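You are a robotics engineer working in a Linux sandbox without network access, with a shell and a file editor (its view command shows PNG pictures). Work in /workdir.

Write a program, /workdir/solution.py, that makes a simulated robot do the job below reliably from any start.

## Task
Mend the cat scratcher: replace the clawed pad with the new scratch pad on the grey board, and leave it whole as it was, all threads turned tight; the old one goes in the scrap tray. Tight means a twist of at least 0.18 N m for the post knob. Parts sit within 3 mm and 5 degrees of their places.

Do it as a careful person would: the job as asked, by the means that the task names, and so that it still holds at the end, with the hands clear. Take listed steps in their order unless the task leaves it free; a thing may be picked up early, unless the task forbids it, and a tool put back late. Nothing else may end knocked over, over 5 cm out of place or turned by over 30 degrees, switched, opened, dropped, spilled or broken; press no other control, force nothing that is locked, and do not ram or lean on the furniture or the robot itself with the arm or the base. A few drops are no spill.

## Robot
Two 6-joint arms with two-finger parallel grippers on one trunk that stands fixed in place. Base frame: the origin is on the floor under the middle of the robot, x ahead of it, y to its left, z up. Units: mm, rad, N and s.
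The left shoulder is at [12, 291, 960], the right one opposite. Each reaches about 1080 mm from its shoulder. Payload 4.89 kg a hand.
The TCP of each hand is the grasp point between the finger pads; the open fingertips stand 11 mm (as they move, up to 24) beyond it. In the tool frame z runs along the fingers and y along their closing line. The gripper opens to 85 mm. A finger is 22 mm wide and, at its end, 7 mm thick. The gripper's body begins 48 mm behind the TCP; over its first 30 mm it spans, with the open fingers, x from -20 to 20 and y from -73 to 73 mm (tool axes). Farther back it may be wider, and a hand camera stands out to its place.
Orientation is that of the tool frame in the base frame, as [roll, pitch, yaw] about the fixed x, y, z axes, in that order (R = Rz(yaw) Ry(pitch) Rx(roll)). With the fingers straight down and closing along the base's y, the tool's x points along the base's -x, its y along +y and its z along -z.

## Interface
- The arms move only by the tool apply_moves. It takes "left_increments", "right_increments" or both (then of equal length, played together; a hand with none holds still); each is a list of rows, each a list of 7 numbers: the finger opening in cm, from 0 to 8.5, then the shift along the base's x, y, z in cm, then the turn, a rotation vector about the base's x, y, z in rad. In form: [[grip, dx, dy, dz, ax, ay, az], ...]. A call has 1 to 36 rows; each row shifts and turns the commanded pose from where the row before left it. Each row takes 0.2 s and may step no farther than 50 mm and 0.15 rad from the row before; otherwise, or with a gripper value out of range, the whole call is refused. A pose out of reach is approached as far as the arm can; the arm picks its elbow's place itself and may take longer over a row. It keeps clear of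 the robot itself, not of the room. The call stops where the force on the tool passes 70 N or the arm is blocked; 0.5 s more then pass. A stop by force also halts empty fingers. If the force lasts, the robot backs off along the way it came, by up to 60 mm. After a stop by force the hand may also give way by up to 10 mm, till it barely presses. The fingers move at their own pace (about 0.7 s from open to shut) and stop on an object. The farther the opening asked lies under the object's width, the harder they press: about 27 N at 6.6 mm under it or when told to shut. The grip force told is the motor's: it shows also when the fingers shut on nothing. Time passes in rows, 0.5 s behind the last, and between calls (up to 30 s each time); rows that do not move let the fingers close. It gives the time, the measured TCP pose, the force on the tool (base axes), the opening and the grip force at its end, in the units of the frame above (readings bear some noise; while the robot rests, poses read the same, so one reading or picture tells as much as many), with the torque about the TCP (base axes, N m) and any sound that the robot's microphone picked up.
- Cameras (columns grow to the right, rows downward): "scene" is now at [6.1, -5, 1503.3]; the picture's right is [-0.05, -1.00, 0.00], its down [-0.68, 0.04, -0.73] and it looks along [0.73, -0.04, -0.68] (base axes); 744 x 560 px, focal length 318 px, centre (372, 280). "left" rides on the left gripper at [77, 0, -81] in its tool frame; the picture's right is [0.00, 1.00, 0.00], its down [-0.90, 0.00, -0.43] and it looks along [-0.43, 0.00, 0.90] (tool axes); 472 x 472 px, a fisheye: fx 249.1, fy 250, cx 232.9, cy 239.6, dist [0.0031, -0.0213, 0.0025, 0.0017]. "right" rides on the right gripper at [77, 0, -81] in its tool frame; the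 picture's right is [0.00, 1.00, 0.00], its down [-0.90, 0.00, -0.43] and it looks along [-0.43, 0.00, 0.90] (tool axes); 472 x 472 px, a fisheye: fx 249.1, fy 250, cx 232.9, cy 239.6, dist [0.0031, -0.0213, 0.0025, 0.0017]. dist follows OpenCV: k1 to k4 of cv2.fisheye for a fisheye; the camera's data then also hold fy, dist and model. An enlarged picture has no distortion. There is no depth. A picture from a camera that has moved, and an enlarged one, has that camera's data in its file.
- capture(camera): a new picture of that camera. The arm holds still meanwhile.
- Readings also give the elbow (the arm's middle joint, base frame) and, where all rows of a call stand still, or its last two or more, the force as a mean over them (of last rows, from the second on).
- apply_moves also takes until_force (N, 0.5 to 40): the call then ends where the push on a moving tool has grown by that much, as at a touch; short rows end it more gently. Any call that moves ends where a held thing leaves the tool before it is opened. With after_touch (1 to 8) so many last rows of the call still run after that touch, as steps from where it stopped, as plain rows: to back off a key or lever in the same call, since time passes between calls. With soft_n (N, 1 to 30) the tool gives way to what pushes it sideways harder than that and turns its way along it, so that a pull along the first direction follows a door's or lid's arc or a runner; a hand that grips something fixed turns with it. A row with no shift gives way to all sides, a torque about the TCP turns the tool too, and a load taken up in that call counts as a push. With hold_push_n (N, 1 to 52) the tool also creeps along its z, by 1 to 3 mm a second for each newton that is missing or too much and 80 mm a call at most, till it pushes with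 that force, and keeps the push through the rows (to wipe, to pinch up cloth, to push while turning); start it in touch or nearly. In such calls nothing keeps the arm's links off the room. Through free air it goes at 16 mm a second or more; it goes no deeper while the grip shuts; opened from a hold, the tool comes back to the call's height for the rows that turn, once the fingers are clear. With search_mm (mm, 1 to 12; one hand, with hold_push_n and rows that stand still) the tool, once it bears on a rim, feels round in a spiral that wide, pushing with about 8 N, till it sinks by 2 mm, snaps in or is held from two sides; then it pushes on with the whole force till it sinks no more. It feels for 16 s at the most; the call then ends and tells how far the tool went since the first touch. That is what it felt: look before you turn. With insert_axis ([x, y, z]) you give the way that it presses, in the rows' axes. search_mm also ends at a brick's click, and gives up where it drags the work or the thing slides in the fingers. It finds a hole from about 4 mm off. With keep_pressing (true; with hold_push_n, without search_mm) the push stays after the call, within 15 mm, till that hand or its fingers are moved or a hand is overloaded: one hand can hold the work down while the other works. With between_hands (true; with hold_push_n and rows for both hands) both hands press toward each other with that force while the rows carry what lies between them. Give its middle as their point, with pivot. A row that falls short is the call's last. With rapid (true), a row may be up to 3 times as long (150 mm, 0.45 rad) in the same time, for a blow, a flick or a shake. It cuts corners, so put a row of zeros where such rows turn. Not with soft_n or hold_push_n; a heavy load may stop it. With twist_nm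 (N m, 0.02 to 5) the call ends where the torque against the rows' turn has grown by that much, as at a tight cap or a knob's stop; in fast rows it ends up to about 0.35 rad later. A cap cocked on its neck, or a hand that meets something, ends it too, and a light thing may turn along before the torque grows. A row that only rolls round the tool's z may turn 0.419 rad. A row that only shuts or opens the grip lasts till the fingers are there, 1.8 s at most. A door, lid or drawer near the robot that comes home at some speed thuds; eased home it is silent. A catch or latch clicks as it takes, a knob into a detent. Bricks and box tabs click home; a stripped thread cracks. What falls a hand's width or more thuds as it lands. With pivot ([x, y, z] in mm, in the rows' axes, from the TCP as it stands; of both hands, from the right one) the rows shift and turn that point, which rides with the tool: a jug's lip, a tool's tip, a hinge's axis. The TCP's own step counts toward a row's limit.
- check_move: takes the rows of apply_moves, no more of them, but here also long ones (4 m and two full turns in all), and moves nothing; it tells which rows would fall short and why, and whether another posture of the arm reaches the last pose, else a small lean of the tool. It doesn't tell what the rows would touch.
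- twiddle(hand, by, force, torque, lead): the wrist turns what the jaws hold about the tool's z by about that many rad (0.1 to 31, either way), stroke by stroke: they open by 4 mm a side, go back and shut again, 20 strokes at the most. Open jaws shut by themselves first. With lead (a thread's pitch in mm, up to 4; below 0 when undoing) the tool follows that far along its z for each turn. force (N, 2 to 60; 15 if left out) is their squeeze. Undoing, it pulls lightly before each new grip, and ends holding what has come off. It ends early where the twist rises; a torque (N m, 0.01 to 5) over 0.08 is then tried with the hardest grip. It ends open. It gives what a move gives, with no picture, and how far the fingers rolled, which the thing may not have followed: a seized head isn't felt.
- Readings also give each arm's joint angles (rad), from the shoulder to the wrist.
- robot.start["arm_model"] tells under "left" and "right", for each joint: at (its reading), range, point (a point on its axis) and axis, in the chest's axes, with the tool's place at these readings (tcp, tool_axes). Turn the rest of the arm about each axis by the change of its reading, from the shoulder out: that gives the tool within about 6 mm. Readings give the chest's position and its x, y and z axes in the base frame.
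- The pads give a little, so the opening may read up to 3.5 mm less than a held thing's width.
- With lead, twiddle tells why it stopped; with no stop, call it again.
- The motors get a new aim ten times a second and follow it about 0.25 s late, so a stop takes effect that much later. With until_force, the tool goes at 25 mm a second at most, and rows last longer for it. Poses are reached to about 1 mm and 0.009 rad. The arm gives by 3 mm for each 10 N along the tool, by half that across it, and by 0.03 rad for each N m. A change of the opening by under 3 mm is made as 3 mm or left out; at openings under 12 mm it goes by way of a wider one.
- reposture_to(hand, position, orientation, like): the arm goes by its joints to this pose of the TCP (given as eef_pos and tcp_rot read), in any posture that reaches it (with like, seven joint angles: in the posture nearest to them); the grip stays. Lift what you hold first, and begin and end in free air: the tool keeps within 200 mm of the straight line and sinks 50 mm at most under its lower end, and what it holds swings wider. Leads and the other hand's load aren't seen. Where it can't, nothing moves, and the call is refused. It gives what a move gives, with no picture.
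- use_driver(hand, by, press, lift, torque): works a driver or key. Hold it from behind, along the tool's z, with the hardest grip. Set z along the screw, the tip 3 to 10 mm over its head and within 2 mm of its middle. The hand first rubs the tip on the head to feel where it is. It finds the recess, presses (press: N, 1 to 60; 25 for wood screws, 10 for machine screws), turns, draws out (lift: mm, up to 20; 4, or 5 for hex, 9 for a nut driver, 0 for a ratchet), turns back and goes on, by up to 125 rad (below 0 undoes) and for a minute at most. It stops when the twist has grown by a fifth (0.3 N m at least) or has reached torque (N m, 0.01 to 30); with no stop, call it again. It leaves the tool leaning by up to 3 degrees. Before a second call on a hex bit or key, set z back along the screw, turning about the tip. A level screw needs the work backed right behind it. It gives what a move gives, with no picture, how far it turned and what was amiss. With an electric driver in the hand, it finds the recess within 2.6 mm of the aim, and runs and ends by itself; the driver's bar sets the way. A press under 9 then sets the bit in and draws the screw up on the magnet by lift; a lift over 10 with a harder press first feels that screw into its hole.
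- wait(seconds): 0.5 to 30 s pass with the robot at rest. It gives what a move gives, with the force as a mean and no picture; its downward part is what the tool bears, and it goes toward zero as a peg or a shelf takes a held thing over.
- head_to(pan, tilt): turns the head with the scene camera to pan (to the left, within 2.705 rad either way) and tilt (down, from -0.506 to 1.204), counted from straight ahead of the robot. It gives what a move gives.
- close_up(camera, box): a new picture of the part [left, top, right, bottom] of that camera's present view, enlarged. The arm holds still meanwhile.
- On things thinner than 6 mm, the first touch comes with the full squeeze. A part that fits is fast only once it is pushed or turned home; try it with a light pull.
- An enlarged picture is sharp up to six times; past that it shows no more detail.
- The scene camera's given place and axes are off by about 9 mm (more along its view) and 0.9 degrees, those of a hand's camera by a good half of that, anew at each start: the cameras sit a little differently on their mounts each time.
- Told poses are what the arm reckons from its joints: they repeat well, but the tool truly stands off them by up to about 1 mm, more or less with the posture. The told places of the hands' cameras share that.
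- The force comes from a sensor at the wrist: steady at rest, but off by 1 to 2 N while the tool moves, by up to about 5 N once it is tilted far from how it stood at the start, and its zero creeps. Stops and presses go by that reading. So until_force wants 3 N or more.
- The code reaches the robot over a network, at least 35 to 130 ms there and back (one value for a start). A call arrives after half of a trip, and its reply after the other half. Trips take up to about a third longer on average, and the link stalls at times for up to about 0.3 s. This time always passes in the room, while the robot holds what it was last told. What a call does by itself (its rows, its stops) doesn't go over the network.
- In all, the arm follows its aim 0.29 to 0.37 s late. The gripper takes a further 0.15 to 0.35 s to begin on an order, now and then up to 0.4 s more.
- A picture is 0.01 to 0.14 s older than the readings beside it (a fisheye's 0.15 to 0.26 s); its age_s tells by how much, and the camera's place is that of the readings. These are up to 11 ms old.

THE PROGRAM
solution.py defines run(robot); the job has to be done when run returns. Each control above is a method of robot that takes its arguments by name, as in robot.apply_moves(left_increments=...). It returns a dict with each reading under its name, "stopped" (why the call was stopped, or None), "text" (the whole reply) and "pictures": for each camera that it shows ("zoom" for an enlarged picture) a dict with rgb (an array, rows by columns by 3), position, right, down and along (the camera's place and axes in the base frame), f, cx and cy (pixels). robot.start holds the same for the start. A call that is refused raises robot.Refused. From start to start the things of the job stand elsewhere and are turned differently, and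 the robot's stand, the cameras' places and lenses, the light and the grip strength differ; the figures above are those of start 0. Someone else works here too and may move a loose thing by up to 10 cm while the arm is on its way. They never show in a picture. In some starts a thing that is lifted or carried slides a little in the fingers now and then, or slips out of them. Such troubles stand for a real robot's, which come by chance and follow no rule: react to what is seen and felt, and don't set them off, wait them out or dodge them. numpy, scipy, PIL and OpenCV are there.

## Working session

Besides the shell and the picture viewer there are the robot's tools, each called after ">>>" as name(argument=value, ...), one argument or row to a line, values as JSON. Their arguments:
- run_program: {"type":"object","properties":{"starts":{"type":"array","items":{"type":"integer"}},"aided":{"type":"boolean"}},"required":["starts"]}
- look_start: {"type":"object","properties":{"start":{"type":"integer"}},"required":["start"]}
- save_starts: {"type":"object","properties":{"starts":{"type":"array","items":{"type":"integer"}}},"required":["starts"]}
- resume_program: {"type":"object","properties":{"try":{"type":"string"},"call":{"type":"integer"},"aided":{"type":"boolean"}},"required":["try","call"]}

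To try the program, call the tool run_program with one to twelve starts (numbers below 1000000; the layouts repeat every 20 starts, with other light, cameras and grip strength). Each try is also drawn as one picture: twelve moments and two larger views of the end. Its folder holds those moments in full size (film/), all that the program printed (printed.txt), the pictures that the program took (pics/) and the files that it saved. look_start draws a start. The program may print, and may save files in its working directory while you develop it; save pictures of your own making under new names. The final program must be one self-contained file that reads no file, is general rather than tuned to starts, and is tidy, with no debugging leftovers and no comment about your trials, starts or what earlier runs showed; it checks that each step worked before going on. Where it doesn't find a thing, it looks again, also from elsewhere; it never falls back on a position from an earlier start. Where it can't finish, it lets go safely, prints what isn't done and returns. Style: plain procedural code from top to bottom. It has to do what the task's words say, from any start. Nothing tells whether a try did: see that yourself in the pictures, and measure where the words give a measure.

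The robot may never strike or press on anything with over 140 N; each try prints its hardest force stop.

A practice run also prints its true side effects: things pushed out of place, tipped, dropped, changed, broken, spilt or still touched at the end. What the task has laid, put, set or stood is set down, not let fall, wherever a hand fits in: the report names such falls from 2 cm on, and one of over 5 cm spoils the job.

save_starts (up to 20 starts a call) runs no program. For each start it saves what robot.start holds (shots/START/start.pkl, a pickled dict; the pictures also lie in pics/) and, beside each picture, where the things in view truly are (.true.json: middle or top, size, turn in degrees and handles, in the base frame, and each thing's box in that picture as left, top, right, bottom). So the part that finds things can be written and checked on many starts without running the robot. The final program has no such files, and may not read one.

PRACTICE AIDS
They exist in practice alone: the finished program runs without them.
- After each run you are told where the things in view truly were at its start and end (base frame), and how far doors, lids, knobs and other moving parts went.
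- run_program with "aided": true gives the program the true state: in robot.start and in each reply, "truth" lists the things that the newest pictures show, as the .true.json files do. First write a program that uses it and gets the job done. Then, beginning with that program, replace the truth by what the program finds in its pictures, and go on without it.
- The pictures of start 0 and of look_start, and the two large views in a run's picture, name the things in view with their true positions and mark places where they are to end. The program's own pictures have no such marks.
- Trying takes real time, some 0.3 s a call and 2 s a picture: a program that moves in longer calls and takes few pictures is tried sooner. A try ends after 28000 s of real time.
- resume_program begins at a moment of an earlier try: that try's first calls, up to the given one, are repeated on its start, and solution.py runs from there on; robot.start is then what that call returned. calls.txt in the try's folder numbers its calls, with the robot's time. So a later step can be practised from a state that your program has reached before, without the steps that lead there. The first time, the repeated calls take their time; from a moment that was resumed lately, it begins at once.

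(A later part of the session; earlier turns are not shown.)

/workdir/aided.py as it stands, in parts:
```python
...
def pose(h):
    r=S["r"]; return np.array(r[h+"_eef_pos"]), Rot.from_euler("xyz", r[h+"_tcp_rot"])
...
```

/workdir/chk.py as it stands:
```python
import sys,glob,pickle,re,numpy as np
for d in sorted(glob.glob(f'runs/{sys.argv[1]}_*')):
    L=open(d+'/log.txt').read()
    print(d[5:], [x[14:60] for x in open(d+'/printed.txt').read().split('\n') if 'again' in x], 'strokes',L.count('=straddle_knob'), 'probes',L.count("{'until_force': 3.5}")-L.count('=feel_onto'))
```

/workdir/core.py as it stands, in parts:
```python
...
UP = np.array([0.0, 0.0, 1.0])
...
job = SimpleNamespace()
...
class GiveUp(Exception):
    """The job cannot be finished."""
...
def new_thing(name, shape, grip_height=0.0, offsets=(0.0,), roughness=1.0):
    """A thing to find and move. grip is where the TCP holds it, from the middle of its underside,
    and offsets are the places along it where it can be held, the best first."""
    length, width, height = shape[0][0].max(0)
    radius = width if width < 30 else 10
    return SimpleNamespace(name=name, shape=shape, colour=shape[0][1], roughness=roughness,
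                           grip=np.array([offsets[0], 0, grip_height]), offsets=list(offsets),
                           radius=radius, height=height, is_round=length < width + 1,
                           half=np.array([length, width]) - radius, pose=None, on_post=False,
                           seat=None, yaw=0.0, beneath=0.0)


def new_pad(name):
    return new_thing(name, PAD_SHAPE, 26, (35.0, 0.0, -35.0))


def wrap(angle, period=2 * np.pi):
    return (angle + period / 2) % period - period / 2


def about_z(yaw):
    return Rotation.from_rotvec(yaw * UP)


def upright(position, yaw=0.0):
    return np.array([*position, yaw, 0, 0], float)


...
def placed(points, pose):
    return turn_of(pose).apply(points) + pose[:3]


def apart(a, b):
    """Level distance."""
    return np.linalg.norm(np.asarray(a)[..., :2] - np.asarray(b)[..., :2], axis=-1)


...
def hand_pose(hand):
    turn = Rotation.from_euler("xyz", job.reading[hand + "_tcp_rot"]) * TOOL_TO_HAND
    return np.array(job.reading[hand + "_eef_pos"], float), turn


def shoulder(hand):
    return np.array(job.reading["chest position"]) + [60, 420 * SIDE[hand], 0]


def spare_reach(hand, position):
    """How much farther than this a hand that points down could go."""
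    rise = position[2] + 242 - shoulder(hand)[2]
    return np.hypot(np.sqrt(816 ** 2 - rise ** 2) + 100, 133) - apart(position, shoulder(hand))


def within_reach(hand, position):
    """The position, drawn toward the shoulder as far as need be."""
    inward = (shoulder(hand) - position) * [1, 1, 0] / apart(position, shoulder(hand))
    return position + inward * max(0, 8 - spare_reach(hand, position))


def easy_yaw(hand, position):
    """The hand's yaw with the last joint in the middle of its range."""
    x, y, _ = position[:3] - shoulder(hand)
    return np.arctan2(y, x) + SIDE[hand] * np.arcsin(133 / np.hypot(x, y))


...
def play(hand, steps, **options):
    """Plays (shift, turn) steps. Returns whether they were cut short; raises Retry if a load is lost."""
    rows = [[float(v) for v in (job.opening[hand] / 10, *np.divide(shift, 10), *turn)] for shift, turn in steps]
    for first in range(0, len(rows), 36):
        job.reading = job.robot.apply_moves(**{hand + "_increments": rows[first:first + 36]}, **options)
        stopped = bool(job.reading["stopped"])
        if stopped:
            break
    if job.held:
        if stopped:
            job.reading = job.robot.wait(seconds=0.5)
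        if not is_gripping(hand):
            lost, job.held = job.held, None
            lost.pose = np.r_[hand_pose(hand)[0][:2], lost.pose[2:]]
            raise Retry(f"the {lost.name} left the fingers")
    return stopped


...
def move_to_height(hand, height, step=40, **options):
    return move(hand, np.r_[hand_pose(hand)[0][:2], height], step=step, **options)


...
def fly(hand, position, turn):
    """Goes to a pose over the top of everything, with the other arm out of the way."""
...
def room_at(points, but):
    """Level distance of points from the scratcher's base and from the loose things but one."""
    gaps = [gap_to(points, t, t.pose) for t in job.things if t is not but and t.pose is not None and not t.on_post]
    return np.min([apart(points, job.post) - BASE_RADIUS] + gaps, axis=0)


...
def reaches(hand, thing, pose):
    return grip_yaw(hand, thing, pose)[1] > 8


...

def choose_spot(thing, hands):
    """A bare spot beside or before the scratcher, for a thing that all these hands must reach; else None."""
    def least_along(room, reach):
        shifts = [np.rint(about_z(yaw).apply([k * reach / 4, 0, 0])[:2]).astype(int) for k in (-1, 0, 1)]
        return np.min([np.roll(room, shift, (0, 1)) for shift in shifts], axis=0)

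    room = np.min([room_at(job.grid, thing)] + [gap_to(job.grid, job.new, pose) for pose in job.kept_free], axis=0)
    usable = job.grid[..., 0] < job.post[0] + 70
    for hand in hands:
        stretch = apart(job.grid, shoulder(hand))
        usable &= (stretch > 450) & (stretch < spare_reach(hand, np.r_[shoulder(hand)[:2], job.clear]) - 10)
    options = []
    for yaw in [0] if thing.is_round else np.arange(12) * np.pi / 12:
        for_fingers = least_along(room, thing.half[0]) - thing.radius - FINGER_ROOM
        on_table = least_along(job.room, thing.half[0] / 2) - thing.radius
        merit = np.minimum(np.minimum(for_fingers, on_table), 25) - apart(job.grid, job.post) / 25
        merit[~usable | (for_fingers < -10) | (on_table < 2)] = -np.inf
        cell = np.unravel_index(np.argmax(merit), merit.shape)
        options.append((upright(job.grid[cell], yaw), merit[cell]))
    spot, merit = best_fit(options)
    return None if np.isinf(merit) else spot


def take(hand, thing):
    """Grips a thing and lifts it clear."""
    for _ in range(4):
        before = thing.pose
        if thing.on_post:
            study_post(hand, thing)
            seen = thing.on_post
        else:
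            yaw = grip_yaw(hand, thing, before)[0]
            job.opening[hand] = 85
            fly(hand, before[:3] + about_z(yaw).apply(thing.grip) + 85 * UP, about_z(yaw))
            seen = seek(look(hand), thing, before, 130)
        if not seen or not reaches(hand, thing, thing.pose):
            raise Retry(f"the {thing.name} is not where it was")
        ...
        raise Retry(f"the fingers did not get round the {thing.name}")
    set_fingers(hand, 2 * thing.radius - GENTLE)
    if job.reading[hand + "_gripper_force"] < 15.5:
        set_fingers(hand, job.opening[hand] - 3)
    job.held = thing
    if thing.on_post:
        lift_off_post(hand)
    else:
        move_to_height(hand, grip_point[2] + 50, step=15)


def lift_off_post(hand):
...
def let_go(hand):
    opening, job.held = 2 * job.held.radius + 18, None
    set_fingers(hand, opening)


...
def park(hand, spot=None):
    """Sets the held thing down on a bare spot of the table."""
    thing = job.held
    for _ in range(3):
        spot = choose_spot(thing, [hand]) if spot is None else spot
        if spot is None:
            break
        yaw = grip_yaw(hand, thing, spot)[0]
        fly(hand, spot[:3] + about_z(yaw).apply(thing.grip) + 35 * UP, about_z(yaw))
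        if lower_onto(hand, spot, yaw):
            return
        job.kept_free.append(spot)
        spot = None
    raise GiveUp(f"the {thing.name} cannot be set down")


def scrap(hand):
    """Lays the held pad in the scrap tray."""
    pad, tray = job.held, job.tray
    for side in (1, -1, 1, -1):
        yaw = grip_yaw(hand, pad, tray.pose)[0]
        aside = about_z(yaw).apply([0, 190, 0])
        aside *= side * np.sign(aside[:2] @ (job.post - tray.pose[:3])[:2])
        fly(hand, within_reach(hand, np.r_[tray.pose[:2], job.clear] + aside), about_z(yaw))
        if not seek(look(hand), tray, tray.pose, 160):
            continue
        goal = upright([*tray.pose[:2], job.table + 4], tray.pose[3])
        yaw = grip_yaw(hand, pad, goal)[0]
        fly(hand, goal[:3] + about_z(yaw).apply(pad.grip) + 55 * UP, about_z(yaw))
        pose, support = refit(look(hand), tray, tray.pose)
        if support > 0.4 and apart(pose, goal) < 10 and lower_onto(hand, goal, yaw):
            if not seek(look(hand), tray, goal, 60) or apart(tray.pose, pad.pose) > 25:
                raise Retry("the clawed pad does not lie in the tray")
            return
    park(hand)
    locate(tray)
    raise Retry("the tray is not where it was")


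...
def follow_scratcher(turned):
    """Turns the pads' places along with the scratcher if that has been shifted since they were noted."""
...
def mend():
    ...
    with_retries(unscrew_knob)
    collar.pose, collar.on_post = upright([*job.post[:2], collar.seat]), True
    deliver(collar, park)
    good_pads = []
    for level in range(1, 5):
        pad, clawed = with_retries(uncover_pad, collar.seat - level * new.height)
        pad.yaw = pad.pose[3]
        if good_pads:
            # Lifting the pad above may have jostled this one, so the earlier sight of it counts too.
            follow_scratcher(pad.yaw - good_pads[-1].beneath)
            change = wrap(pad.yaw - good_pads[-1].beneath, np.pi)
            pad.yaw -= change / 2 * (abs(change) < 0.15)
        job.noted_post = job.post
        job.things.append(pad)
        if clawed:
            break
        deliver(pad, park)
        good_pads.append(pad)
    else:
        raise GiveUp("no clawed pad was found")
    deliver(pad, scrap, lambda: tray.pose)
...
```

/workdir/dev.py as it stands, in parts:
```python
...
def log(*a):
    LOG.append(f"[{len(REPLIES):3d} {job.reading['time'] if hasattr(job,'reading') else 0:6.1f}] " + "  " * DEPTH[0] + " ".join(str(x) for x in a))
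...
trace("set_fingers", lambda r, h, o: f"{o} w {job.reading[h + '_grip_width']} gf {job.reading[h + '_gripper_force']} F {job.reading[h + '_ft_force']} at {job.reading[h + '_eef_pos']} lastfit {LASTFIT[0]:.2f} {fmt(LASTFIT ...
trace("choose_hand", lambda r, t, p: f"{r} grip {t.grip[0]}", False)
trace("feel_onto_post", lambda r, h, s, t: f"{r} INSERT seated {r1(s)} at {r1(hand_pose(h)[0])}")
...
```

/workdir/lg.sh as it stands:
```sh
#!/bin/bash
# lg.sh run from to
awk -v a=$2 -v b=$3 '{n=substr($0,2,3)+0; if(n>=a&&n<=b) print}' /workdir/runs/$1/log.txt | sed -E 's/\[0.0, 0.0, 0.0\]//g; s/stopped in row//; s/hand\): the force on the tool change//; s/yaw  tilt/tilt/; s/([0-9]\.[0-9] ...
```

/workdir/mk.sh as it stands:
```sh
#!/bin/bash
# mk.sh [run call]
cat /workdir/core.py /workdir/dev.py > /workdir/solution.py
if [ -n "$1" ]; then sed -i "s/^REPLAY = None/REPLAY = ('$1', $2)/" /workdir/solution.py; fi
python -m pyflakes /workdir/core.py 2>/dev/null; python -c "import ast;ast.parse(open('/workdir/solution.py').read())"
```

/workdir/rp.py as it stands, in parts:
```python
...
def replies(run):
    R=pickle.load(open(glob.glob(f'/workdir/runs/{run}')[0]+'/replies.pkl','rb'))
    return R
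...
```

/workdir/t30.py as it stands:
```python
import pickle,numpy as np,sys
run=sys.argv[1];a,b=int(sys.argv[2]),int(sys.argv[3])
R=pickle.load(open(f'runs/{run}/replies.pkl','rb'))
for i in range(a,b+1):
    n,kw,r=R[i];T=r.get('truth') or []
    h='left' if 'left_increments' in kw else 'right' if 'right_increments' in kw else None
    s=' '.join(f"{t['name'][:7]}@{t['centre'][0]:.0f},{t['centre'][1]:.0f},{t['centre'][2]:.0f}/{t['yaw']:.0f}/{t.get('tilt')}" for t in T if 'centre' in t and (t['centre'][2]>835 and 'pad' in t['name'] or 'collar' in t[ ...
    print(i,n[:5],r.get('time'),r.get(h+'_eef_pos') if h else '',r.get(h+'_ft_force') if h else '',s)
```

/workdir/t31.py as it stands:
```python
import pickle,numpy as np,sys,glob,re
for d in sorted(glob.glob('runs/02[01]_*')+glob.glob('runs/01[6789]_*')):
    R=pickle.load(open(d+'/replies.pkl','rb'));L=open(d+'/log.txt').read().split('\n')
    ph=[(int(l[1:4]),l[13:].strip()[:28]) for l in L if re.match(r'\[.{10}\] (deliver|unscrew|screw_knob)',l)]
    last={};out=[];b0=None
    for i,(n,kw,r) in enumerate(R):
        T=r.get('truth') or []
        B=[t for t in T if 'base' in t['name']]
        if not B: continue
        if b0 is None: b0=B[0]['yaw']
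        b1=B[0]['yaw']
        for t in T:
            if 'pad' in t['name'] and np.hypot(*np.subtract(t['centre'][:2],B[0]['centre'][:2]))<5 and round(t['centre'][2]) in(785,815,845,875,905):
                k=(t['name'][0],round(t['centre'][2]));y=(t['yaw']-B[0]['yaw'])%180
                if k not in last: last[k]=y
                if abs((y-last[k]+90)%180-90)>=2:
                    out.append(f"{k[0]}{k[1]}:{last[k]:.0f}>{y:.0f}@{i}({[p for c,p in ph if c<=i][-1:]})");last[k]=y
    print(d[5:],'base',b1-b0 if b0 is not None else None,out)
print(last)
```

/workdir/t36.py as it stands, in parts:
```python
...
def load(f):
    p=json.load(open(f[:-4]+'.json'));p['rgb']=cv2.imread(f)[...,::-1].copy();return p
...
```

View /workdir/v/a.png

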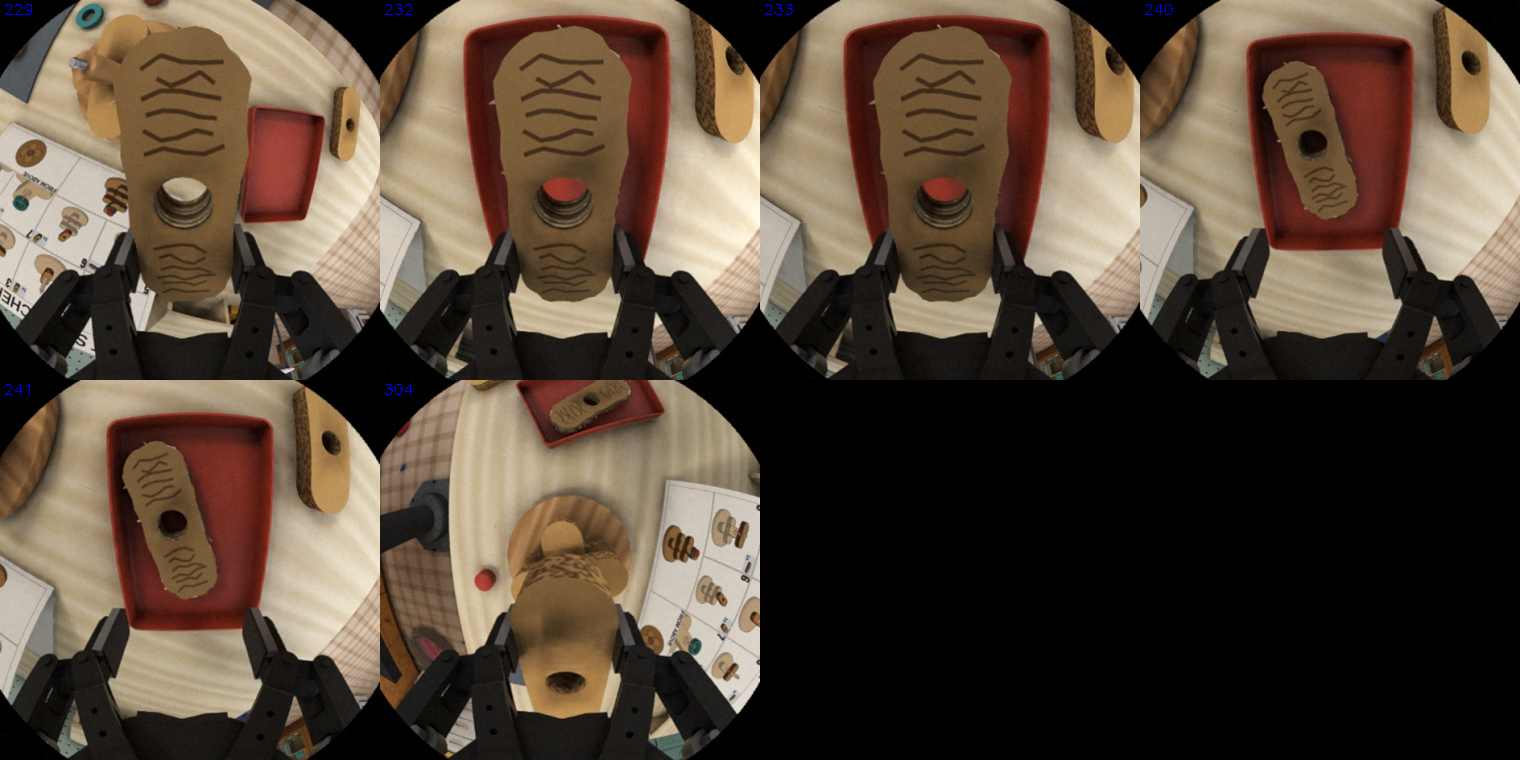

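```bash
cd /workdir && python - <<'E'
s=open('core.py').read()
def rep(a,b,n=1):
    global s
    assert s.count(a)==n,(s.count(a),a)
    s=s.replace(a,b)
rep('''                           seat=None, yaw=0.0, beneath=0.0)''','''                           lay_at=None, seat=None, yaw=0.0, beneath=0.0)''')
rep('''def choose_spot(thing, hands):
    """A bare spot beside or before the scratcher, for a thing that all these hands must reach; else None."""
''','''def handy_cells(hands):
    """Which points of the table's map lie beside or before the scratcher, within reach of all these hands."""
    handy = job.grid[..., 0] < job.post[0] + 70
    for hand in hands:
        stretch = apart(job.grid, shoulder(hand))
        handy &= (stretch > 450) & (stretch < spare_reach(hand, np.r_[shoulder(hand)[:2], job.clear]) - 10)
    return handy


def choose_spot(thing, hands):
    """A bare spot for a thing that all these hands must reach; else None."""
''')
rep('''    usable = job.grid[..., 0] < job.post[0] + 70
    for hand in hands:
        stretch = apart(job.grid, shoulder(hand))
        usable &= (stretch > 450) & (stretch < spare_reach(hand, np.r_[shoulder(hand)[:2], job.clear]) - 10)
    options = []
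''','''    handy, options = handy_cells(hands), []
''')
rep("merit[~usable | ","merit[~handy | ")
rep('''    return None if np.isinf(merit) else spot

''','''    return None if np.isinf(merit) else spot


def parking_spot(hand, thing):
    """A bare spot, else the place where the thing last lay, else a spot that was to be kept free; else None."""
    spot = choose_spot(thing, [hand])
    if spot is None and thing.lay_at is not None:
        spine = placed(np.outer([-1, 0, 1], [thing.half[0], 0, 0]), thing.lay_at)
        if room_at(spine, thing).min() > thing.radius + 5 and reaches(hand, thing, thing.lay_at):
            spot, thing.lay_at = thing.lay_at, None
    if spot is None:
        job.kept_free = []
        spot = choose_spot(thing, [hand])
    return spot

''')
rep('''    else:
        move_to_height(hand, grip_point[2] + 50, step=15)
''','''    else:
        thing.lay_at = upright(thing.pose[:3], thing.pose[3])
        move_to_height(hand, grip_point[2] + 50, step=15)
''')
rep('''    """Sets the held thing down on a bare spot of the table."""
    thing = job.held
    for _ in range(3):
        spot = choose_spot(thing, [hand]) if spot is None else spot
''','''    """Sets the held thing down on the table for the time being."""
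    thing = job.held
    for _ in range(4):
        spot = parking_spot(hand, thing) if spot is None else spot
''')
rep('''def scrap(hand):
''','''def unload(hand):
    """Lowers the held thing where there is most room till it rests, and lets go."""
    thing = job.held
    room = np.minimum(job.room, room_at(job.grid, thing)) * handy_cells([hand])
    spot = job.grid[np.unravel_index(np.argmax(room), room.shape)]
    turn = about_z(easy_yaw(hand, spot))
    fly(hand, within_reach(hand, spot + turn.apply(thing.grip) + 70 * UP), turn)
    move_to_height(hand, job.table + thing.grip[2] - 5, step=4, until_force=7)
    let_go(hand)


def scrap(hand):
''')
rep('''        if job.held:
            park(job.hand)
    except (GiveUp, Retry, robot.Refused) as trouble:
''','''        if job.held:
            unload(job.hand)
    except (Retry, robot.Refused) as trouble:
''')
open('core.py','w').write(s)
E
awk 'length>120{print FILENAME": "FNR": "length}' core.py; sed -i 's/^trace("choose_hand"/trace("parking_spot", lambda r, h, t: fmt(r), False)\ntrace("choose_hand"/' dev.py; ./mk.sh; python - <<'E'
import sys;sys.path.insert(0,'/workdir')
import core as C,pickle,numpy as np
vars(C.job).update(pickle.load(open('/workdir/v/job7.pkl','rb')));j=C.job
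p=C.new_pad('p');p.lay_at=j.new.pose;j.things=[j.knob,j.collar,j.tray];j.kept_free=[]
print(C.parking_spot('right',p));j.room=j.room*0;print(C.parking_spot('right',p),C.parking_spot('right',p))
E
```

```text
[ 750.83282049 -201.09826449  740.7           2.87979327    0.
    0.        ]
[ 8.78726610e+02 -3.55964854e+02  7.44185950e+02  8.70840780e-01
 -3.38604202e-02 -1.44581777e-02] None
```

>>> run_program(
  starts=[307,305,312,313,314,315,316,317,318,319,327,331],
  aided=true,
)

```text
start 307: the program ran to its end; ended at 732 s after 419 calls; force stops 0; side effects: none; picture: runs/024_start307/film.png
truly, at the start (base frame, mm): scratcher base middle [806.0, -33.0, 844.0], turned -113.0 degrees; scratch pad middle [806.0, -33.0, 785.0], turned -173.0 degrees; scratch pad middle [806.0, -33.0, 815.0], turned -83.0 degrees; scratch pad middle [806.0, -33.0, 845.0], turned -173.0 degrees; scratch pad middle [865.0, -353.0, 761.0], turned -132.0 degrees; scratch pad middle [806.0, -33.0, 905.0], turned 177.0 degrees; post collar middle [806.0, -33.0, 927.0], turned -113.0 degrees; post knob middle [806.0, -33.0, 949.0], turned -113.0 degrees; clawed pad middle [806.0, -33.0, 875.0], turned -93.0 degrees; scrap top [797.0, 218.0, 744.0], turned -80.0 degrees
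truly, at the end (base frame, mm): scratcher base middle [806.0, -33.0, 844.0], turned -113.0 degrees; scratch pad middle [807.0, -33.0, 785.0], turned -173.0 degrees; scratch pad middle [807.0, -33.0, 815.0], turned -83.0 degrees; scratch pad middle [807.0, -33.0, 845.0], turned -173.0 degrees; scratch pad middle [807.0, -33.0, 875.0], turned -92.0 degrees; scratch pad middle [806.0, -33.0, 905.0], turned 177.0 degrees; post collar middle [806.0, -33.0, 927.0], turned -117.0 degrees; post knob middle [806.0, -33.0, 949.0], turned 96.0 degrees; clawed pad middle [798.0, 217.0, 759.0], turned -169.0 degrees; scrap top [797.0, 218.0, 744.0], turned -80.0 degrees
truly, parts that move: gift box right front ear turns from 90 (shut) to 0 (open) degrees: 0 at the start, 0 to 0 on the way, 0 at the end
Trying again: the fingers did not get round the collar.
The scratcher is mended.
calls 419 sim 731.7 real 2599

start 305: the program ran to its end; ended at 726 s after 438 calls; force stops 0; side effects: none; picture: runs/024_start305/film.png
truly, at the start (base frame, mm): scratcher base middle [839.0, -136.0, 844.0], turned -87.0 degrees; scratch pad middle [839.0, -136.0, 785.0], turned -147.0 degrees; scratch pad middle [839.0, -136.0, 815.0], turned -57.0 degrees; scratch pad middle [839.0, -136.0, 845.0], turned -147.0 degrees; scratch pad middle [731.0, -379.0, 761.0], turned -135.0 degrees; scratch pad middle [839.0, -136.0, 905.0], turned -157.0 degrees; post collar middle [839.0, -136.0, 927.0], turned -87.0 degrees; post knob middle [839.0, -136.0, 949.0], turned -87.0 degrees; clawed pad middle [839.0, -136.0, 875.0], turned -67.0 degrees; scrap top [825.0, 287.0, 744.0], turned -125.0 degrees
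truly, at the end (base frame, mm): scratcher base middle [839.0, -136.0, 844.0], turned -87.0 degrees; scratch pad middle [839.0, -136.0, 785.0], turned -147.0 degrees; scratch pad middle [839.0, -136.0, 815.0], turned -57.0 degrees; scratch pad middle [839.0, -136.0, 845.0], turned -147.0 degrees; scratch pad middle [839.0, -137.0, 875.0], turned 114.0 degrees; scratch pad middle [839.0, -136.0, 905.0], turned -157.0 degrees; post collar middle [838.0, -137.0, 927.0], turned -88.0 degrees; post knob middle [839.0, -136.0, 949.0], turned 112.0 degrees; clawed pad middle [825.0, 286.0, 759.0], turned -36.0 degrees; scrap top [825.0, 287.0, 744.0], turned -125.0 degrees
truly, parts that move: gift box left front ear turns from 90 (shut) to 0 (open) degrees: -0 at the start, -0 to -0 on the way, -0 at the end; gift box front wall turns from 90 (shut) to 0 (open) degrees: -0 at the start, -0 to -0 on the way, -0 at the end
The scratcher is mended.
calls 438 sim 726.0 real 2670

start 312: the program ran to its end; ended at 671 s after 396 calls; force stops 0; side effects: none; picture: runs/024_start312/film.png
truly, at the start (base frame, mm): scratcher base middle [726.0, 1.0, 844.0], turned -51.0 degrees; scratch pad middle [726.0, 1.0, 785.0], turned -111.0 degrees; scratch pad middle [726.0, 1.0, 815.0], turned -21.0 degrees; scratch pad middle [726.0, 1.0, 845.0], turned -111.0 degrees; scratch pad middle [737.0, -324.0, 761.0], turned -128.0 degrees; scratch pad middle [726.0, 1.0, 905.0], turned -121.0 degrees; post collar middle [726.0, 1.0, 927.0], turned -51.0 degrees; post knob middle [726.0, 1.0, 949.0], turned -51.0 degrees; clawed pad middle [726.0, 1.0, 875.0], turned -31.0 degrees; scrap top [724.0, 329.0, 744.0], turned -97.0 degrees
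truly, at the end (base frame, mm): scratcher base middle [726.0, 1.0, 844.0], turned -51.0 degrees; scratch pad middle [726.0, 1.0, 785.0], turned -111.0 degrees; scratch pad middle [726.0, 1.0, 815.0], turned -21.0 degrees; scratch pad middle [726.0, 1.0, 845.0], turned -111.0 degrees; scratch pad middle [726.0, 1.0, 875.0], turned 149.0 degrees; scratch pad middle [725.0, 2.0, 905.0], turned -121.0 degrees; post collar middle [725.0, 1.0, 927.0], turned -52.0 degrees; post knob middle [726.0, 1.0, 949.0], turned 166.0 degrees; clawed pad middle [725.0, 328.0, 759.0], turned -7.0 degrees; scrap top [725.0, 329.0, 744.0], turned -97.0 degrees
The scratcher is mended.
calls 396 sim 671.3 real 2436

start 313: the program ran to its end; ended at 761 s after 442 calls; force stops 0; side effects: none; picture: runs/024_start313/film.png
truly, at the start (base frame, mm): scratcher base middle [774.0, 64.0, 844.0], turned -78.0 degrees; scratch pad middle [774.0, 64.0, 785.0], turned -138.0 degrees; scratch pad middle [774.0, 64.0, 815.0], turned -48.0 degrees; scratch pad middle [774.0, 64.0, 845.0], turned -138.0 degrees; scratch pad middle [810.0, -249.0, 761.0], turned -18.0 degrees; scratch pad middle [774.0, 64.0, 905.0], turned -148.0 degrees; post collar middle [774.0, 64.0, 927.0], turned -78.0 degrees; post knob middle [774.0, 64.0, 949.0], turned -78.0 degrees; clawed pad middle [774.0, 64.0, 875.0], turned -58.0 degrees; scrap top [763.0, 310.0, 744.0], turned -69.0 degrees
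truly, at the end (base frame, mm): scratcher base middle [775.0, 65.0, 844.0], turned -79.0 degrees; scratch pad middle [775.0, 65.0, 785.0], turned -139.0 degrees; scratch pad middle [775.0, 65.0, 815.0], turned -49.0 degrees; scratch pad middle [775.0, 65.0, 845.0], turned -139.0 degrees; scratch pad middle [776.0, 65.0, 875.0], turned -58.0 degrees; scratch pad middle [775.0, 65.0, 905.0], turned -149.0 degrees; post collar middle [775.0, 65.0, 927.0], turned -79.0 degrees; post knob middle [775.0, 65.0, 949.0], turned 142.0 degrees; clawed pad middle [761.0, 308.0, 759.0], turned 21.0 degrees; scrap top [763.0, 310.0, 744.0], turned -69.0 degrees
The scratcher is mended.
calls 442 sim 761.0 real 3068

start 314: the program ran to its end; ended at 786 s after 447 calls; force stops 0; side effects: none; picture: runs/024_start314/film.png
truly, at the start (base frame, mm): scratcher base middle [820.0, -21.0, 844.0], turned -102.0 degrees; scratch pad middle [820.0, -21.0, 785.0], turned -162.0 degrees; scratch pad middle [820.0, -21.0, 815.0], turned -72.0 degrees; scratch pad middle [820.0, -21.0, 845.0], turned -162.0 degrees; scratch pad middle [813.0, -301.0, 761.0], turned -111.0 degrees; scratch pad middle [820.0, -21.0, 905.0], turned -172.0 degrees; post collar middle [820.0, -21.0, 927.0], turned -102.0 degrees; post knob middle [820.0, -21.0, 949.0], turned -102.0 degrees; clawed pad middle [820.0, -21.0, 875.0], turned -82.0 degrees; scrap top [791.0, 334.0, 744.0], turned -90.0 degrees; scrap tray middle [791.0, 334.0, 757.0], turned -90.0 degrees; grey board middle [774.0, -280.0, 743.0], turned -89.0 degrees
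truly, at the end (base frame, mm): scratcher base middle [820.0, -20.0, 844.0], turned -103.0 degrees; scratch pad middle [820.0, -20.0, 785.0], turned -163.0 degrees; scratch pad middle [820.0, -20.0, 815.0], turned -73.0 degrees; scratch pad middle [820.0, -20.0, 845.0], turned -163.0 degrees; scratch pad middle [819.0, -21.0, 875.0], turned 97.0 degrees; scratch pad middle [819.0, -20.0, 905.0], turned -173.0 degrees; post collar middle [820.0, -21.0, 927.0], turned -103.0 degrees; post knob middle [820.0, -20.0, 949.0], turned 86.0 degrees; clawed pad middle [791.0, 334.0, 759.0], turned -179.0 degrees; scrap top [791.0, 334.0, 744.0], turned -90.0 degrees
truly, parts that move: gift box left front ear turns from 90 (shut) to 0 (open) degrees: -0 at the start, -0 to -0 on the way, -0 at the end
The scratcher is mended.
calls 447 sim 786.1 real 2876

start 315: the program ran to its end; ended at 711 s after 421 calls; force stops 0; side effects: none; picture: runs/024_start315/film.png
truly, at the start (base frame, mm): scratcher base middle [705.0, 11.0, 844.0], turned -111.0 degrees; scratch pad middle [705.0, 11.0, 785.0], turned -171.0 degrees; scratch pad middle [705.0, 11.0, 815.0], turned -81.0 degrees; scratch pad middle [705.0, 11.0, 845.0], turned -171.0 degrees; scratch pad middle [697.0, -304.0, 761.0], turned -69.0 degrees; scratch pad middle [705.0, 11.0, 905.0], turned 179.0 degrees; post collar middle [705.0, 11.0, 927.0], turned -111.0 degrees; post knob middle [705.0, 11.0, 949.0], turned -111.0 degrees; clawed pad middle [705.0, 11.0, 875.0], turned -91.0 degrees; scrap top [735.0, 330.0, 744.0], turned -73.0 degrees; scrap tray middle [735.0, 330.0, 757.0], turned -73.0 degrees
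truly, at the end (base frame, mm): scratcher base middle [706.0, 12.0, 844.0], turned -111.0 degrees; scratch pad middle [706.0, 12.0, 785.0], turned -171.0 degrees; scratch pad middle [706.0, 12.0, 815.0], turned -81.0 degrees; scratch pad middle [706.0, 12.0, 845.0], turned -171.0 degrees; scratch pad middle [706.0, 12.0, 875.0], turned 90.0 degrees; scratch pad middle [706.0, 11.0, 905.0], turned 179.0 degrees; post collar middle [706.0, 11.0, 927.0], turned -112.0 degrees; post knob middle [706.0, 12.0, 949.0], turned 55.0 degrees; clawed pad middle [736.0, 329.0, 759.0], turned 17.0 degrees; scrap top [735.0, 330.0, 744.0], turned -73.0 degrees
truly, parts that move: gift box right front ear turns from 90 (shut) to 0 (open) degrees: 0 at the start, 0 to 0 on the way, 0 at the end; gift box left front ear turns from 90 (shut) to 0 (open) degrees: -0 at the start, -0 to -0 on the way, -0 at the end
The scratcher is mended.
calls 421 sim 710.6 real 2766

start 316: the program ran to its end; ended at 685 s after 419 calls; force stops 0; side effects: none; picture: runs/024_start316/film.png
truly, at the start (base frame, mm): scratcher base middle [765.0, 17.0, 844.0], turned -114.0 degrees; scratch pad middle [765.0, 17.0, 785.0], turned -174.0 degrees; scratch pad middle [765.0, 17.0, 815.0], turned -84.0 degrees; scratch pad middle [765.0, 17.0, 845.0], turned -174.0 degrees; scratch pad middle [780.0, -274.0, 761.0], turned -9.0 degrees; scratch pad middle [765.0, 17.0, 905.0], turned 176.0 degrees; post collar middle [765.0, 17.0, 927.0], turned -114.0 degrees; post knob middle [765.0, 17.0, 949.0], turned -114.0 degrees; clawed pad middle [765.0, 17.0, 875.0], turned -94.0 degrees; scrap top [787.0, 329.0, 744.0], turned -114.0 degrees; grey board middle [795.0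, -254.0, 743.0], turned -84.0 degrees
truly, at the end (base frame, mm): scratcher base middle [765.0, 17.0, 844.0], turned -114.0 degrees; scratch pad middle [765.0, 17.0, 785.0], turned -175.0 degrees; scratch pad middle [765.0, 17.0, 815.0], turned -85.0 degrees; scratch pad middle [765.0, 17.0, 845.0], turned -175.0 degrees; scratch pad middle [765.0, 17.0, 875.0], turned 86.0 degrees; scratch pad middle [765.0, 17.0, 905.0], turned 176.0 degrees; post collar middle [765.0, 17.0, 927.0], turned -126.0 degrees; post knob middle [765.0, 17.0, 949.0], turned 93.0 degrees; clawed pad middle [784.0, 328.0, 759.0], turned -25.0 degrees; scrap top [787.0, 329.0, 744.0], turned -114.0 degrees
truly, parts that move: gift box left front ear turns from 90 (shut) to 0 (open) degrees: -0 at the start, -0 to -0 on the way, -0 at the end
The scratcher is mended.
calls 419 sim 685.0 real 2714

start 317: the program ran to its end; ended at 675 s after 413 calls; force stops 0; side effects: none; picture: runs/024_start317/film.png
truly, at the start (base frame, mm): scratcher base middle [774.0, -3.0, 844.0], turned -72.0 degrees; scratch pad middle [774.0, -3.0, 785.0], turned -132.0 degrees; scratch pad middle [774.0, -3.0, 815.0], turned -42.0 degrees; scratch pad middle [774.0, -3.0, 845.0], turned -132.0 degrees; scratch pad middle [673.0, -278.0, 761.0], turned 172.0 degrees; scratch pad middle [774.0, -3.0, 905.0], turned -142.0 degrees; post collar middle [774.0, -3.0, 927.0], turned -72.0 degrees; post knob middle [774.0, -3.0, 949.0], turned -72.0 degrees; clawed pad middle [774.0, -3.0, 875.0], turned -52.0 degrees; scrap top [739.0, 321.0, 744.0], turned -94.0 degrees
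truly, at the end (base frame, mm): scratcher base middle [774.0, -3.0, 844.0], turned -72.0 degrees; scratch pad middle [773.0, -3.0, 785.0], turned -132.0 degrees; scratch pad middle [773.0, -3.0, 815.0], turned -42.0 degrees; scratch pad middle [773.0, -3.0, 845.0], turned -132.0 degrees; scratch pad middle [774.0, -4.0, 875.0], turned 130.0 degrees; scratch pad middle [773.0, -3.0, 905.0], turned -141.0 degrees; post collar middle [774.0, -4.0, 927.0], turned -72.0 degrees; post knob middle [774.0, -3.0, 949.0], turned 128.0 degrees; clawed pad middle [737.0, 320.0, 759.0], turned 176.0 degrees; scrap top [739.0, 321.0, 744.0], turned -94.0 degrees
The scratcher is mended.
calls 413 sim 675.1 real 2379

start 318: the program ran to its end; ended at 688 s after 407 calls; force stops 0; side effects: none; picture: runs/024_start318/film.png
truly, at the start (base frame, mm): scratcher base middle [766.0, 74.0, 844.0], turned -66.0 degrees; scratch pad middle [766.0, 74.0, 785.0], turned -126.0 degrees; scratch pad middle [766.0, 74.0, 815.0], turned -36.0 degrees; scratch pad middle [766.0, 74.0, 845.0], turned -126.0 degrees; scratch pad middle [756.0, -239.0, 761.0], turned 103.0 degrees; scratch pad middle [766.0, 74.0, 905.0], turned -136.0 degrees; post collar middle [766.0, 74.0, 927.0], turned -66.0 degrees; post knob middle [766.0, 74.0, 949.0], turned -66.0 degrees; clawed pad middle [766.0, 74.0, 875.0], turned -46.0 degrees; scrap top [768.0, 357.0, 744.0], turned -83.0 degrees; grey board middle [749.0, -213.0, 743.0], turned -90.0 degrees
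truly, at the end (base frame, mm): scratcher base middle [767.0, 75.0, 844.0], turned -66.0 degrees; scratch pad middle [767.0, 75.0, 785.0], turned -126.0 degrees; scratch pad middle [767.0, 75.0, 815.0], turned -36.0 degrees; scratch pad middle [767.0, 75.0, 845.0], turned -126.0 degrees; scratch pad middle [766.0, 74.0, 875.0], turned -45.0 degrees; scratch pad middle [766.0, 75.0, 905.0], turned -135.0 degrees; post collar middle [767.0, 76.0, 927.0], turned -61.0 degrees; post knob middle [767.0, 75.0, 949.0], turned 149.0 degrees; clawed pad middle [767.0, 357.0, 759.0], turned 8.0 degrees; scrap top [769.0, 357.0, 744.0], turned -83.0 degrees
truly, parts that move: gift box left front ear turns from 90 (shut) to 0 (open) degrees: -0 at the start, -0 to -0 on the way, -0 at the end
The scratcher is mended.
calls 407 sim 688.0 real 2626

start 319: the program ran to its end; ended at 731 s after 440 calls; force stops 0; side effects: none; picture: runs/024_start319/film.png
truly, at the start (base frame, mm): scratcher base middle [766.0, -19.0, 844.0], turned -46.0 degrees; scratch pad middle [766.0, -19.0, 785.0], turned -106.0 degrees; scratch pad middle [766.0, -19.0, 815.0], turned -16.0 degrees; scratch pad middle [766.0, -19.0, 845.0], turned -106.0 degrees; scratch pad middle [763.0, -283.0, 761.0], turned 151.0 degrees; scratch pad middle [766.0, -19.0, 905.0], turned -116.0 degrees; post collar middle [766.0, -19.0, 927.0], turned -46.0 degrees; post knob middle [766.0, -19.0, 949.0], turned -46.0 degrees; clawed pad middle [766.0, -19.0, 875.0], turned -26.0 degrees; scrap top [807.0, 291.0, 744.0], turned -103.0 degrees; grey board middle [762.0, -296.0, 743.0], turned -81.0 degrees; scrap tray middle [807.0, 291.0, 757.0], turned -103.0 degrees
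truly, at the end (base frame, mm): scratcher base middle [766.0, -19.0, 844.0], turned -46.0 degrees; scratch pad middle [766.0, -19.0, 785.0], turned -106.0 degrees; scratch pad middle [766.0, -19.0, 815.0], turned -16.0 degrees; scratch pad middle [767.0, -19.0, 845.0], turned -106.0 degrees; scratch pad middle [767.0, -19.0, 875.0], turned 155.0 degrees; scratch pad middle [766.0, -18.0, 905.0], turned -116.0 degrees; post collar middle [766.0, -20.0, 927.0], turned -48.0 degrees; post knob middle [766.0, -19.0, 949.0], turned 170.0 degrees; clawed pad middle [807.0, 291.0, 759.0], turned -12.0 degrees; scrap top [808.0, 291.0, 744.0], turned -103.0 degrees
The scratcher is mended.
calls 440 sim 730.6 real 2781

start 327: the program ran to its end; ended at 757 s after 445 calls; force stops 0; side effects: none; picture: runs/024_start327/film.png
truly, at the start (base frame, mm): scratcher base middle [806.0, -33.0, 844.0], turned -113.0 degrees; scratch pad middle [806.0, -33.0, 785.0], turned -173.0 degrees; scratch pad middle [806.0, -33.0, 815.0], turned -83.0 degrees; scratch pad middle [806.0, -33.0, 845.0], turned -173.0 degrees; scratch pad middle [865.0, -353.0, 761.0], turned -132.0 degrees; scratch pad middle [806.0, -33.0, 905.0], turned 177.0 degrees; post collar middle [806.0, -33.0, 927.0], turned -113.0 degrees; post knob middle [806.0, -33.0, 949.0], turned -113.0 degrees; clawed pad middle [806.0, -33.0, 875.0], turned -93.0 degrees; scrap top [797.0, 218.0, 744.0], turned -80.0 degrees
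truly, at the end (base frame, mm): scratcher base middle [807.0, -33.0, 844.0], turned -112.0 degrees; scratch pad middle [807.0, -33.0, 785.0], turned -173.0 degrees; scratch pad middle [807.0, -33.0, 815.0], turned -83.0 degrees; scratch pad middle [807.0, -33.0, 845.0], turned -173.0 degrees; scratch pad middle [807.0, -34.0, 875.0], turned -92.0 degrees; scratch pad middle [806.0, -33.0, 905.0], turned 177.0 degrees; post collar middle [806.0, -33.0, 927.0], turned -117.0 degrees; post knob middle [807.0, -33.0, 949.0], turned 75.0 degrees; clawed pad middle [794.0, 223.0, 759.0], turned -171.0 degrees; scrap top [797.0, 218.0, 744.0], turned -80.0 degrees
truly, parts that move: gift box right front ear turns from 90 (shut) to 0 (open) degrees: 0 at the start, 0 to 0 on the way, 0 at the end
The scratcher is mended.
calls 445 sim 757.1 real 3061

start 331: the program ran to its end; ended at 989 s after 606 calls; force stops 0; side effects: none; picture: runs/024_start331/film.png
truly, at the start (base frame, mm): scratcher base middle [831.0, 54.0, 844.0], turned -103.0 degrees; scratch pad middle [831.0, 54.0, 785.0], turned -163.0 degrees; scratch pad middle [831.0, 54.0, 815.0], turned -73.0 degrees; scratch pad middle [831.0, 54.0, 845.0], turned -163.0 degrees; scratch pad middle [797.0, -292.0, 761.0], turned -144.0 degrees; scratch pad middle [831.0, 54.0, 905.0], turned -173.0 degrees; post collar middle [831.0, 54.0, 927.0], turned -103.0 degrees; post knob middle [831.0, 54.0, 949.0], turned -103.0 degrees; clawed pad middle [831.0, 54.0, 875.0], turned -83.0 degrees; scrap top [834.0, 339.0, 744.0], turned -60.0 degrees
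truly, at the end (base frame, mm): scratcher base middle [830.0, 55.0, 844.0], turned -103.0 degrees; scratch pad middle [830.0, 56.0, 785.0], turned -162.0 degrees; scratch pad middle [830.0, 55.0, 815.0], turned -70.0 degrees; scratch pad middle [830.0, 55.0, 845.0], turned -158.0 degrees; scratch pad middle [830.0, 54.0, 875.0], turned -83.0 degrees; scratch pad middle [831.0, 55.0, 905.0], turned -174.0 degrees; post collar middle [830.0, 56.0, 927.0], turned -93.0 degrees; post knob middle [830.0, 55.0, 949.0], turned 81.0 degrees; clawed pad middle [834.0, 340.0, 759.0], turned -150.0 degrees; scrap top [834.0, 339.0, 744.0], turned -60.0 degrees
Trying again: the new pad has turned out of its place.
The scratcher is mended.
calls 606 sim 988.6 real 3440
```

```bash
cd /workdir && python chk.py 024 | cut -c1-120 && sed -i "s#glob.glob('runs/02\[01\]_\*')+glob.glob('runs/01\[6789\]_\*')#glob.glob('runs/'+sys.argv[1]+'_*')#" t31.py && python t31.py 024 | cut -c1-400 | grep -v "\[\]$"; cat > t37.py <<'E'
import pickle,numpy as np,sys
R=pickle.load(open(f'runs/{sys.argv[1]}/replies.pkl','rb'));last={}
for i,(n,kw,r) in enumerate(R):
    T=r.get('truth') or [];B=[t for t in T if 'base' in t['name']]
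    if not B: continue
    c={round(t['centre'][2]):(t['yaw']-B[0]['yaw'])%180 for t in T if 'pad' in t['name'] and np.hypot(*np.subtract(t['centre'][:2],B[0]['centre'][:2]))<5 and round(t['centre'][2]) in(785,815,845,875,905)}
    ch={k:v for k,v in c.items() if last.get(k)!=v};last.update(c)
    h='left' if 'left_increments' in kw else 'right'
    if ch: print(i,ch,B[0]['yaw'],B[0]['centre'][:2],r.get(h+'_eef_pos'),r.get(h+'_ft_force'))
E
python t37.py 024_start331
```

```text
024_start305 [] strokes 15 probes 5
024_start307 ['the fingers did not get round the collar.'] strokes 15 probes 4
024_start312 [] strokes 15 probes 4
024_start313 [] strokes 15 probes 10
024_start314 [] strokes 16 probes 6
024_start315 [] strokes 16 probes 4
024_start316 [] strokes 15 probes 4
024_start317 [] strokes 15 probes 4
024_start318 [] strokes 15 probes 4
024_start319 [] strokes 15 probes 9
024_start327 [] strokes 16 probes 7
024_start331 ['the new pad has turned out of its place.'] strokes 16 probes 7
024_start314 base -1.0 ["s905:110>108@173(['deliver good pad park'])", "c875:20>17@207(['deliver clawed pad scrap <la'])", "s905:108>110@292(['deliver good pad put_on_post'])"]
024_start331 base 0.0 ["s875:21>18@303(['deliver good pad put_on_post'])", "s815:30>33@378(['deliver good pad park'])", "s845:120>125@378(['deliver good pad park'])", "s875:18>28@378(['deliver good pad park'])", "s875:28>20@421(['deliver new pad put_on_post '])"]
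{('s', 785): 120.0, ('s', 815): 33.0, ('s', 845): 125.0, ('s', 905): 110.0, ('c', 875): 20.0, ('s', 875): 20.0}
0 {785: 120.0, 815: 30.0, 845: 120.0, 905: 110.0, 875: 20.0} -103.0 [831.0, 54.0] [541.6, -144.0, 1141.5] [0.1, 0.2, -0.1]
272 {875: 21.0} -103.0 [831.0, 54.0] [825.5, 89.7, 886.4] [2.7, 1.1, 0.4]
303 {875: 18.0} -103.0 [831.0, 54.0] [829.9, 54.3, 914.2] [0.4, 0.7, 1.3]
378 {785: 121.0, 815: 33.0, 845: 125.0, 875: 28.0} -103.0 [831.0, 54.0] [829.7, 54.9, 916.3] [0.9, 0.3, 0.5]
421 {875: 20.0} -103.0 [831.0, 54.0] [825.7, 89.5, 886.5] [1.3, 1.5, 0.3]
451 {905: 109.0} -103.0 [831.0, 54.0] [831.9, 54.8, 915.6] [0.2, 0.5, 0.9]
```

```bash
cd /workdir && ./lg.sh 024_start331 288 308 165; echo ...; ./lg.sh 024_start331 368 381 165; python t30.py 024_start331 376 379 | cut -c1-170; python - <<'E'
import pickle,numpy as np
R=pickle.load(open('/workdir/runs/024_start331/replies.pkl','rb'))
for i in (302,303,376,377,378,379): 
    r=R[i][2];print(i,np.round(np.degrees(r['left_tcp_rot']),1) if 'left_tcp_rot' in r else None,r.get('left_grip_width'),r.get('left_moment'))
E
```

```text
[289 494.6] =set_fingers 48.44 w 53.2 gf 15.5 F [0.7, 0.3, 0.2] at [685.2, 421.9, 764.6] lastfit 0.92 [686.6, 422.7, 740.0] [30.2, 0.3, -0.1]
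[290 496.5] put_on_post left
[294 502.8] =sight_stud True [830.5, 55.7, 934.3] support 0.97 | err [-0.5, 1.7] base yaw -103.0
[295 502.8] =pose_in_hand [2.0, 0.4, -24.9] [0.1, 0.0, -2.0] support 0.85 | err [1.2, 0.5, 0.0] yaw 0.1 tilt 1 (scratch pad)
[297 505.1] =pose_in_hand [2.0, 0.4, -24.6] [-0.0, 0.0, -2.1] support 0.76 | err [1.4, 0.0, -0.6] yaw -0.5 tilt 2 (scratch pad)
[297 505.1] feel_onto_post left [829.5, 55.1, 915.0] 
[301 509.3] mv l {'until_force': 3.5} [829.6, 55.7, 964.2] F [0.9, 0.4, 0.2] Mz -0.01 w 53.2
[303 512.5] mv l {'until_force': 3.5} [829.9, 54.2, 949.2] F [3.2, 0.3, -0.7] Mz -0.02 w 53.2
[304 516.2] mv l {'until_force': 6} STOP 14 (left d [829.9, 54.3, 914.2] F [0.4, 0.7, 1.3] Mz -0.01 w 53.2
[305 521.0] =feel_onto_post True INSERT seated [829.5, 55.1, 915.0] at [829.9, 54.3, 914.3]
[306 522.3] =set_fingers 71.94 w 71.8 gf 0.0 F [0.7, 1.1, -0.1] at [829.1, 55.0, 914.1] lastfit 0.76 [2.0, 0.4, -24.6] [-0.0, 0.0, -2.1]
...
[370 611.7] =sight_stud True [830.3, 54.9, 934.3] support 0.99 | err [-0.7, 0.9] base yaw -103.0
[371 611.7] =fit_on_post good pad [829.8, 55.0, 890.3] [7.1, 0.0, 0.0] support 0.91 | err [-0.2, 0.0, 0.3] yaw 0.1 tilt 0 (scratch pad)
[375 616.5] mv l {'until_force': 6} [829.8, 55.6, 916.6] F [0.2, 1.0, -0.8] Mz -0.01 w 72.4
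[378 623.6] =set_fingers 48.44 w 53.2 gf 15.3 F [0.1, -0.1, 0.1] at [829.8, 55.2, 916.6] lastfit 0.85 [830.2, 54.8, 889.7] [7.1, 0.0, 0.0]
[379 624.8] =set_fingers 45.44 w 52.8 gf 27.2 F [0.9, 0.3, 0.5] at [829.7, 54.9, 916.3] lastfit 0.85 [830.2, 54.8, 889.7] [7.1, 0.0, 0.0]
[380 624.8] mv l {'until_force': 6} [829.5, 54.3, 998.1] F [0.6, 0.9, -1.1] Mz -0.04 w 52.8
[380 629.7] park left
[380 629.7] =parking_spot [682.7, 418.6, 740.3] [45.0, 0.0, 0.0]
376 captu None   scratch@830,55,845/-163/0 scratch@831,54,875/-85/0 scratch@830,55,905/-173/0 post co@690,162,747/-86/0
377 apply 623.6 [829.8, 55.2, 916.6] [0.1, -0.1, 0.1] scratch@830,55,845/-163/0 scratch@831,54,875/-85/0 scratch@830,55,905/-173/0 post co@690,162,747/-86/0
378 apply 624.8 [829.7, 54.9, 916.3] [0.9, 0.3, 0.5] scratch@830,54,845/-158/0 scratch@830,54,875/-75/0 scratch@830,55,906/-173/2 post co@690,162,747/-86/0
379 apply 629.7 [829.5, 54.3, 998.1] [0.6, 0.9, -1.1] scratch@830,54,845/-158/0 scratch@830,54,875/-75/0 scratch@830,55,987/-173/2 post co@690,162,747/-86/0
302 [ 179.8   -1.9 -173.4] 53.2 [-0.13, 0.0, -0.02]
303 [ 179.8   -2.  -173.4] 53.2 [-0.15, 0.02, -0.01]
376 None None None
377 [ 1.798e+02 -1.000e-01 -1.730e+02] 53.2 [-0.2, 0.01, -0.02]
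378 [ 1.799e+02 -1.000e-01 -1.730e+02] 52.8 [-0.1, 0.05, -0.02]
379 [ 1.798e+02 -1.000e-01 -1.730e+02] 52.8 [-0.12, 0.08, -0.04]
```

```bash
cd /workdir && python - <<'E'
s=open('core.py').read()
a='''            # Lifting the pad above may have jostled this one, so the earlier sight of it counts too.
            follow_scratcher(pad.yaw - good_pads[-1].beneath)
            change = wrap(pad.yaw - good_pads[-1].beneath, np.pi)
            pad.yaw -= change / 2 * (abs(change) < 0.15)
'''
b='''            # Lifting the pad above may have jostled this one, so the earlier sight of it counts for more.
            follow_scratcher(pad.yaw - good_pads[-1].beneath)
            change = wrap(pad.yaw - good_pads[-1].beneath, np.pi)
            if abs(change) < 0.3:
                pad.yaw = good_pads[-1].beneath + np.clip(change / 2, -0.02, 0.02)
'''
assert a in s
open('core.py','w').write(s.replace(a,b))
E
./mk.sh && cat >> solution.py <<'E'

_pih, _cs, FORCED = pose_in_hand, choose_spot, {}
def pose_in_hand(hand):
    r = _pih(hand)
    near = apart(hand_pose(hand)[0], job.post) < 130 and hand_pose(hand)[0][2] > 950
    name = job.held.name
    if near and name in ("new pad", "good pad") and name not in FORCED:
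        FORCED[name] = FORCED["none"] = True
        log("FORCED swing"); r = r.copy(); r[5] = 0.2
    if near and name == "collar":
        log("FORCED giveup"); raise GiveUp("forced")
    return r
def choose_spot(thing, hands):
    return None if FORCED.pop("none", False) else _cs(thing, hands)
E
python -c "import ast;ast.parse(open('/workdir/solution.py').read())"
```

```text
(no output)
```

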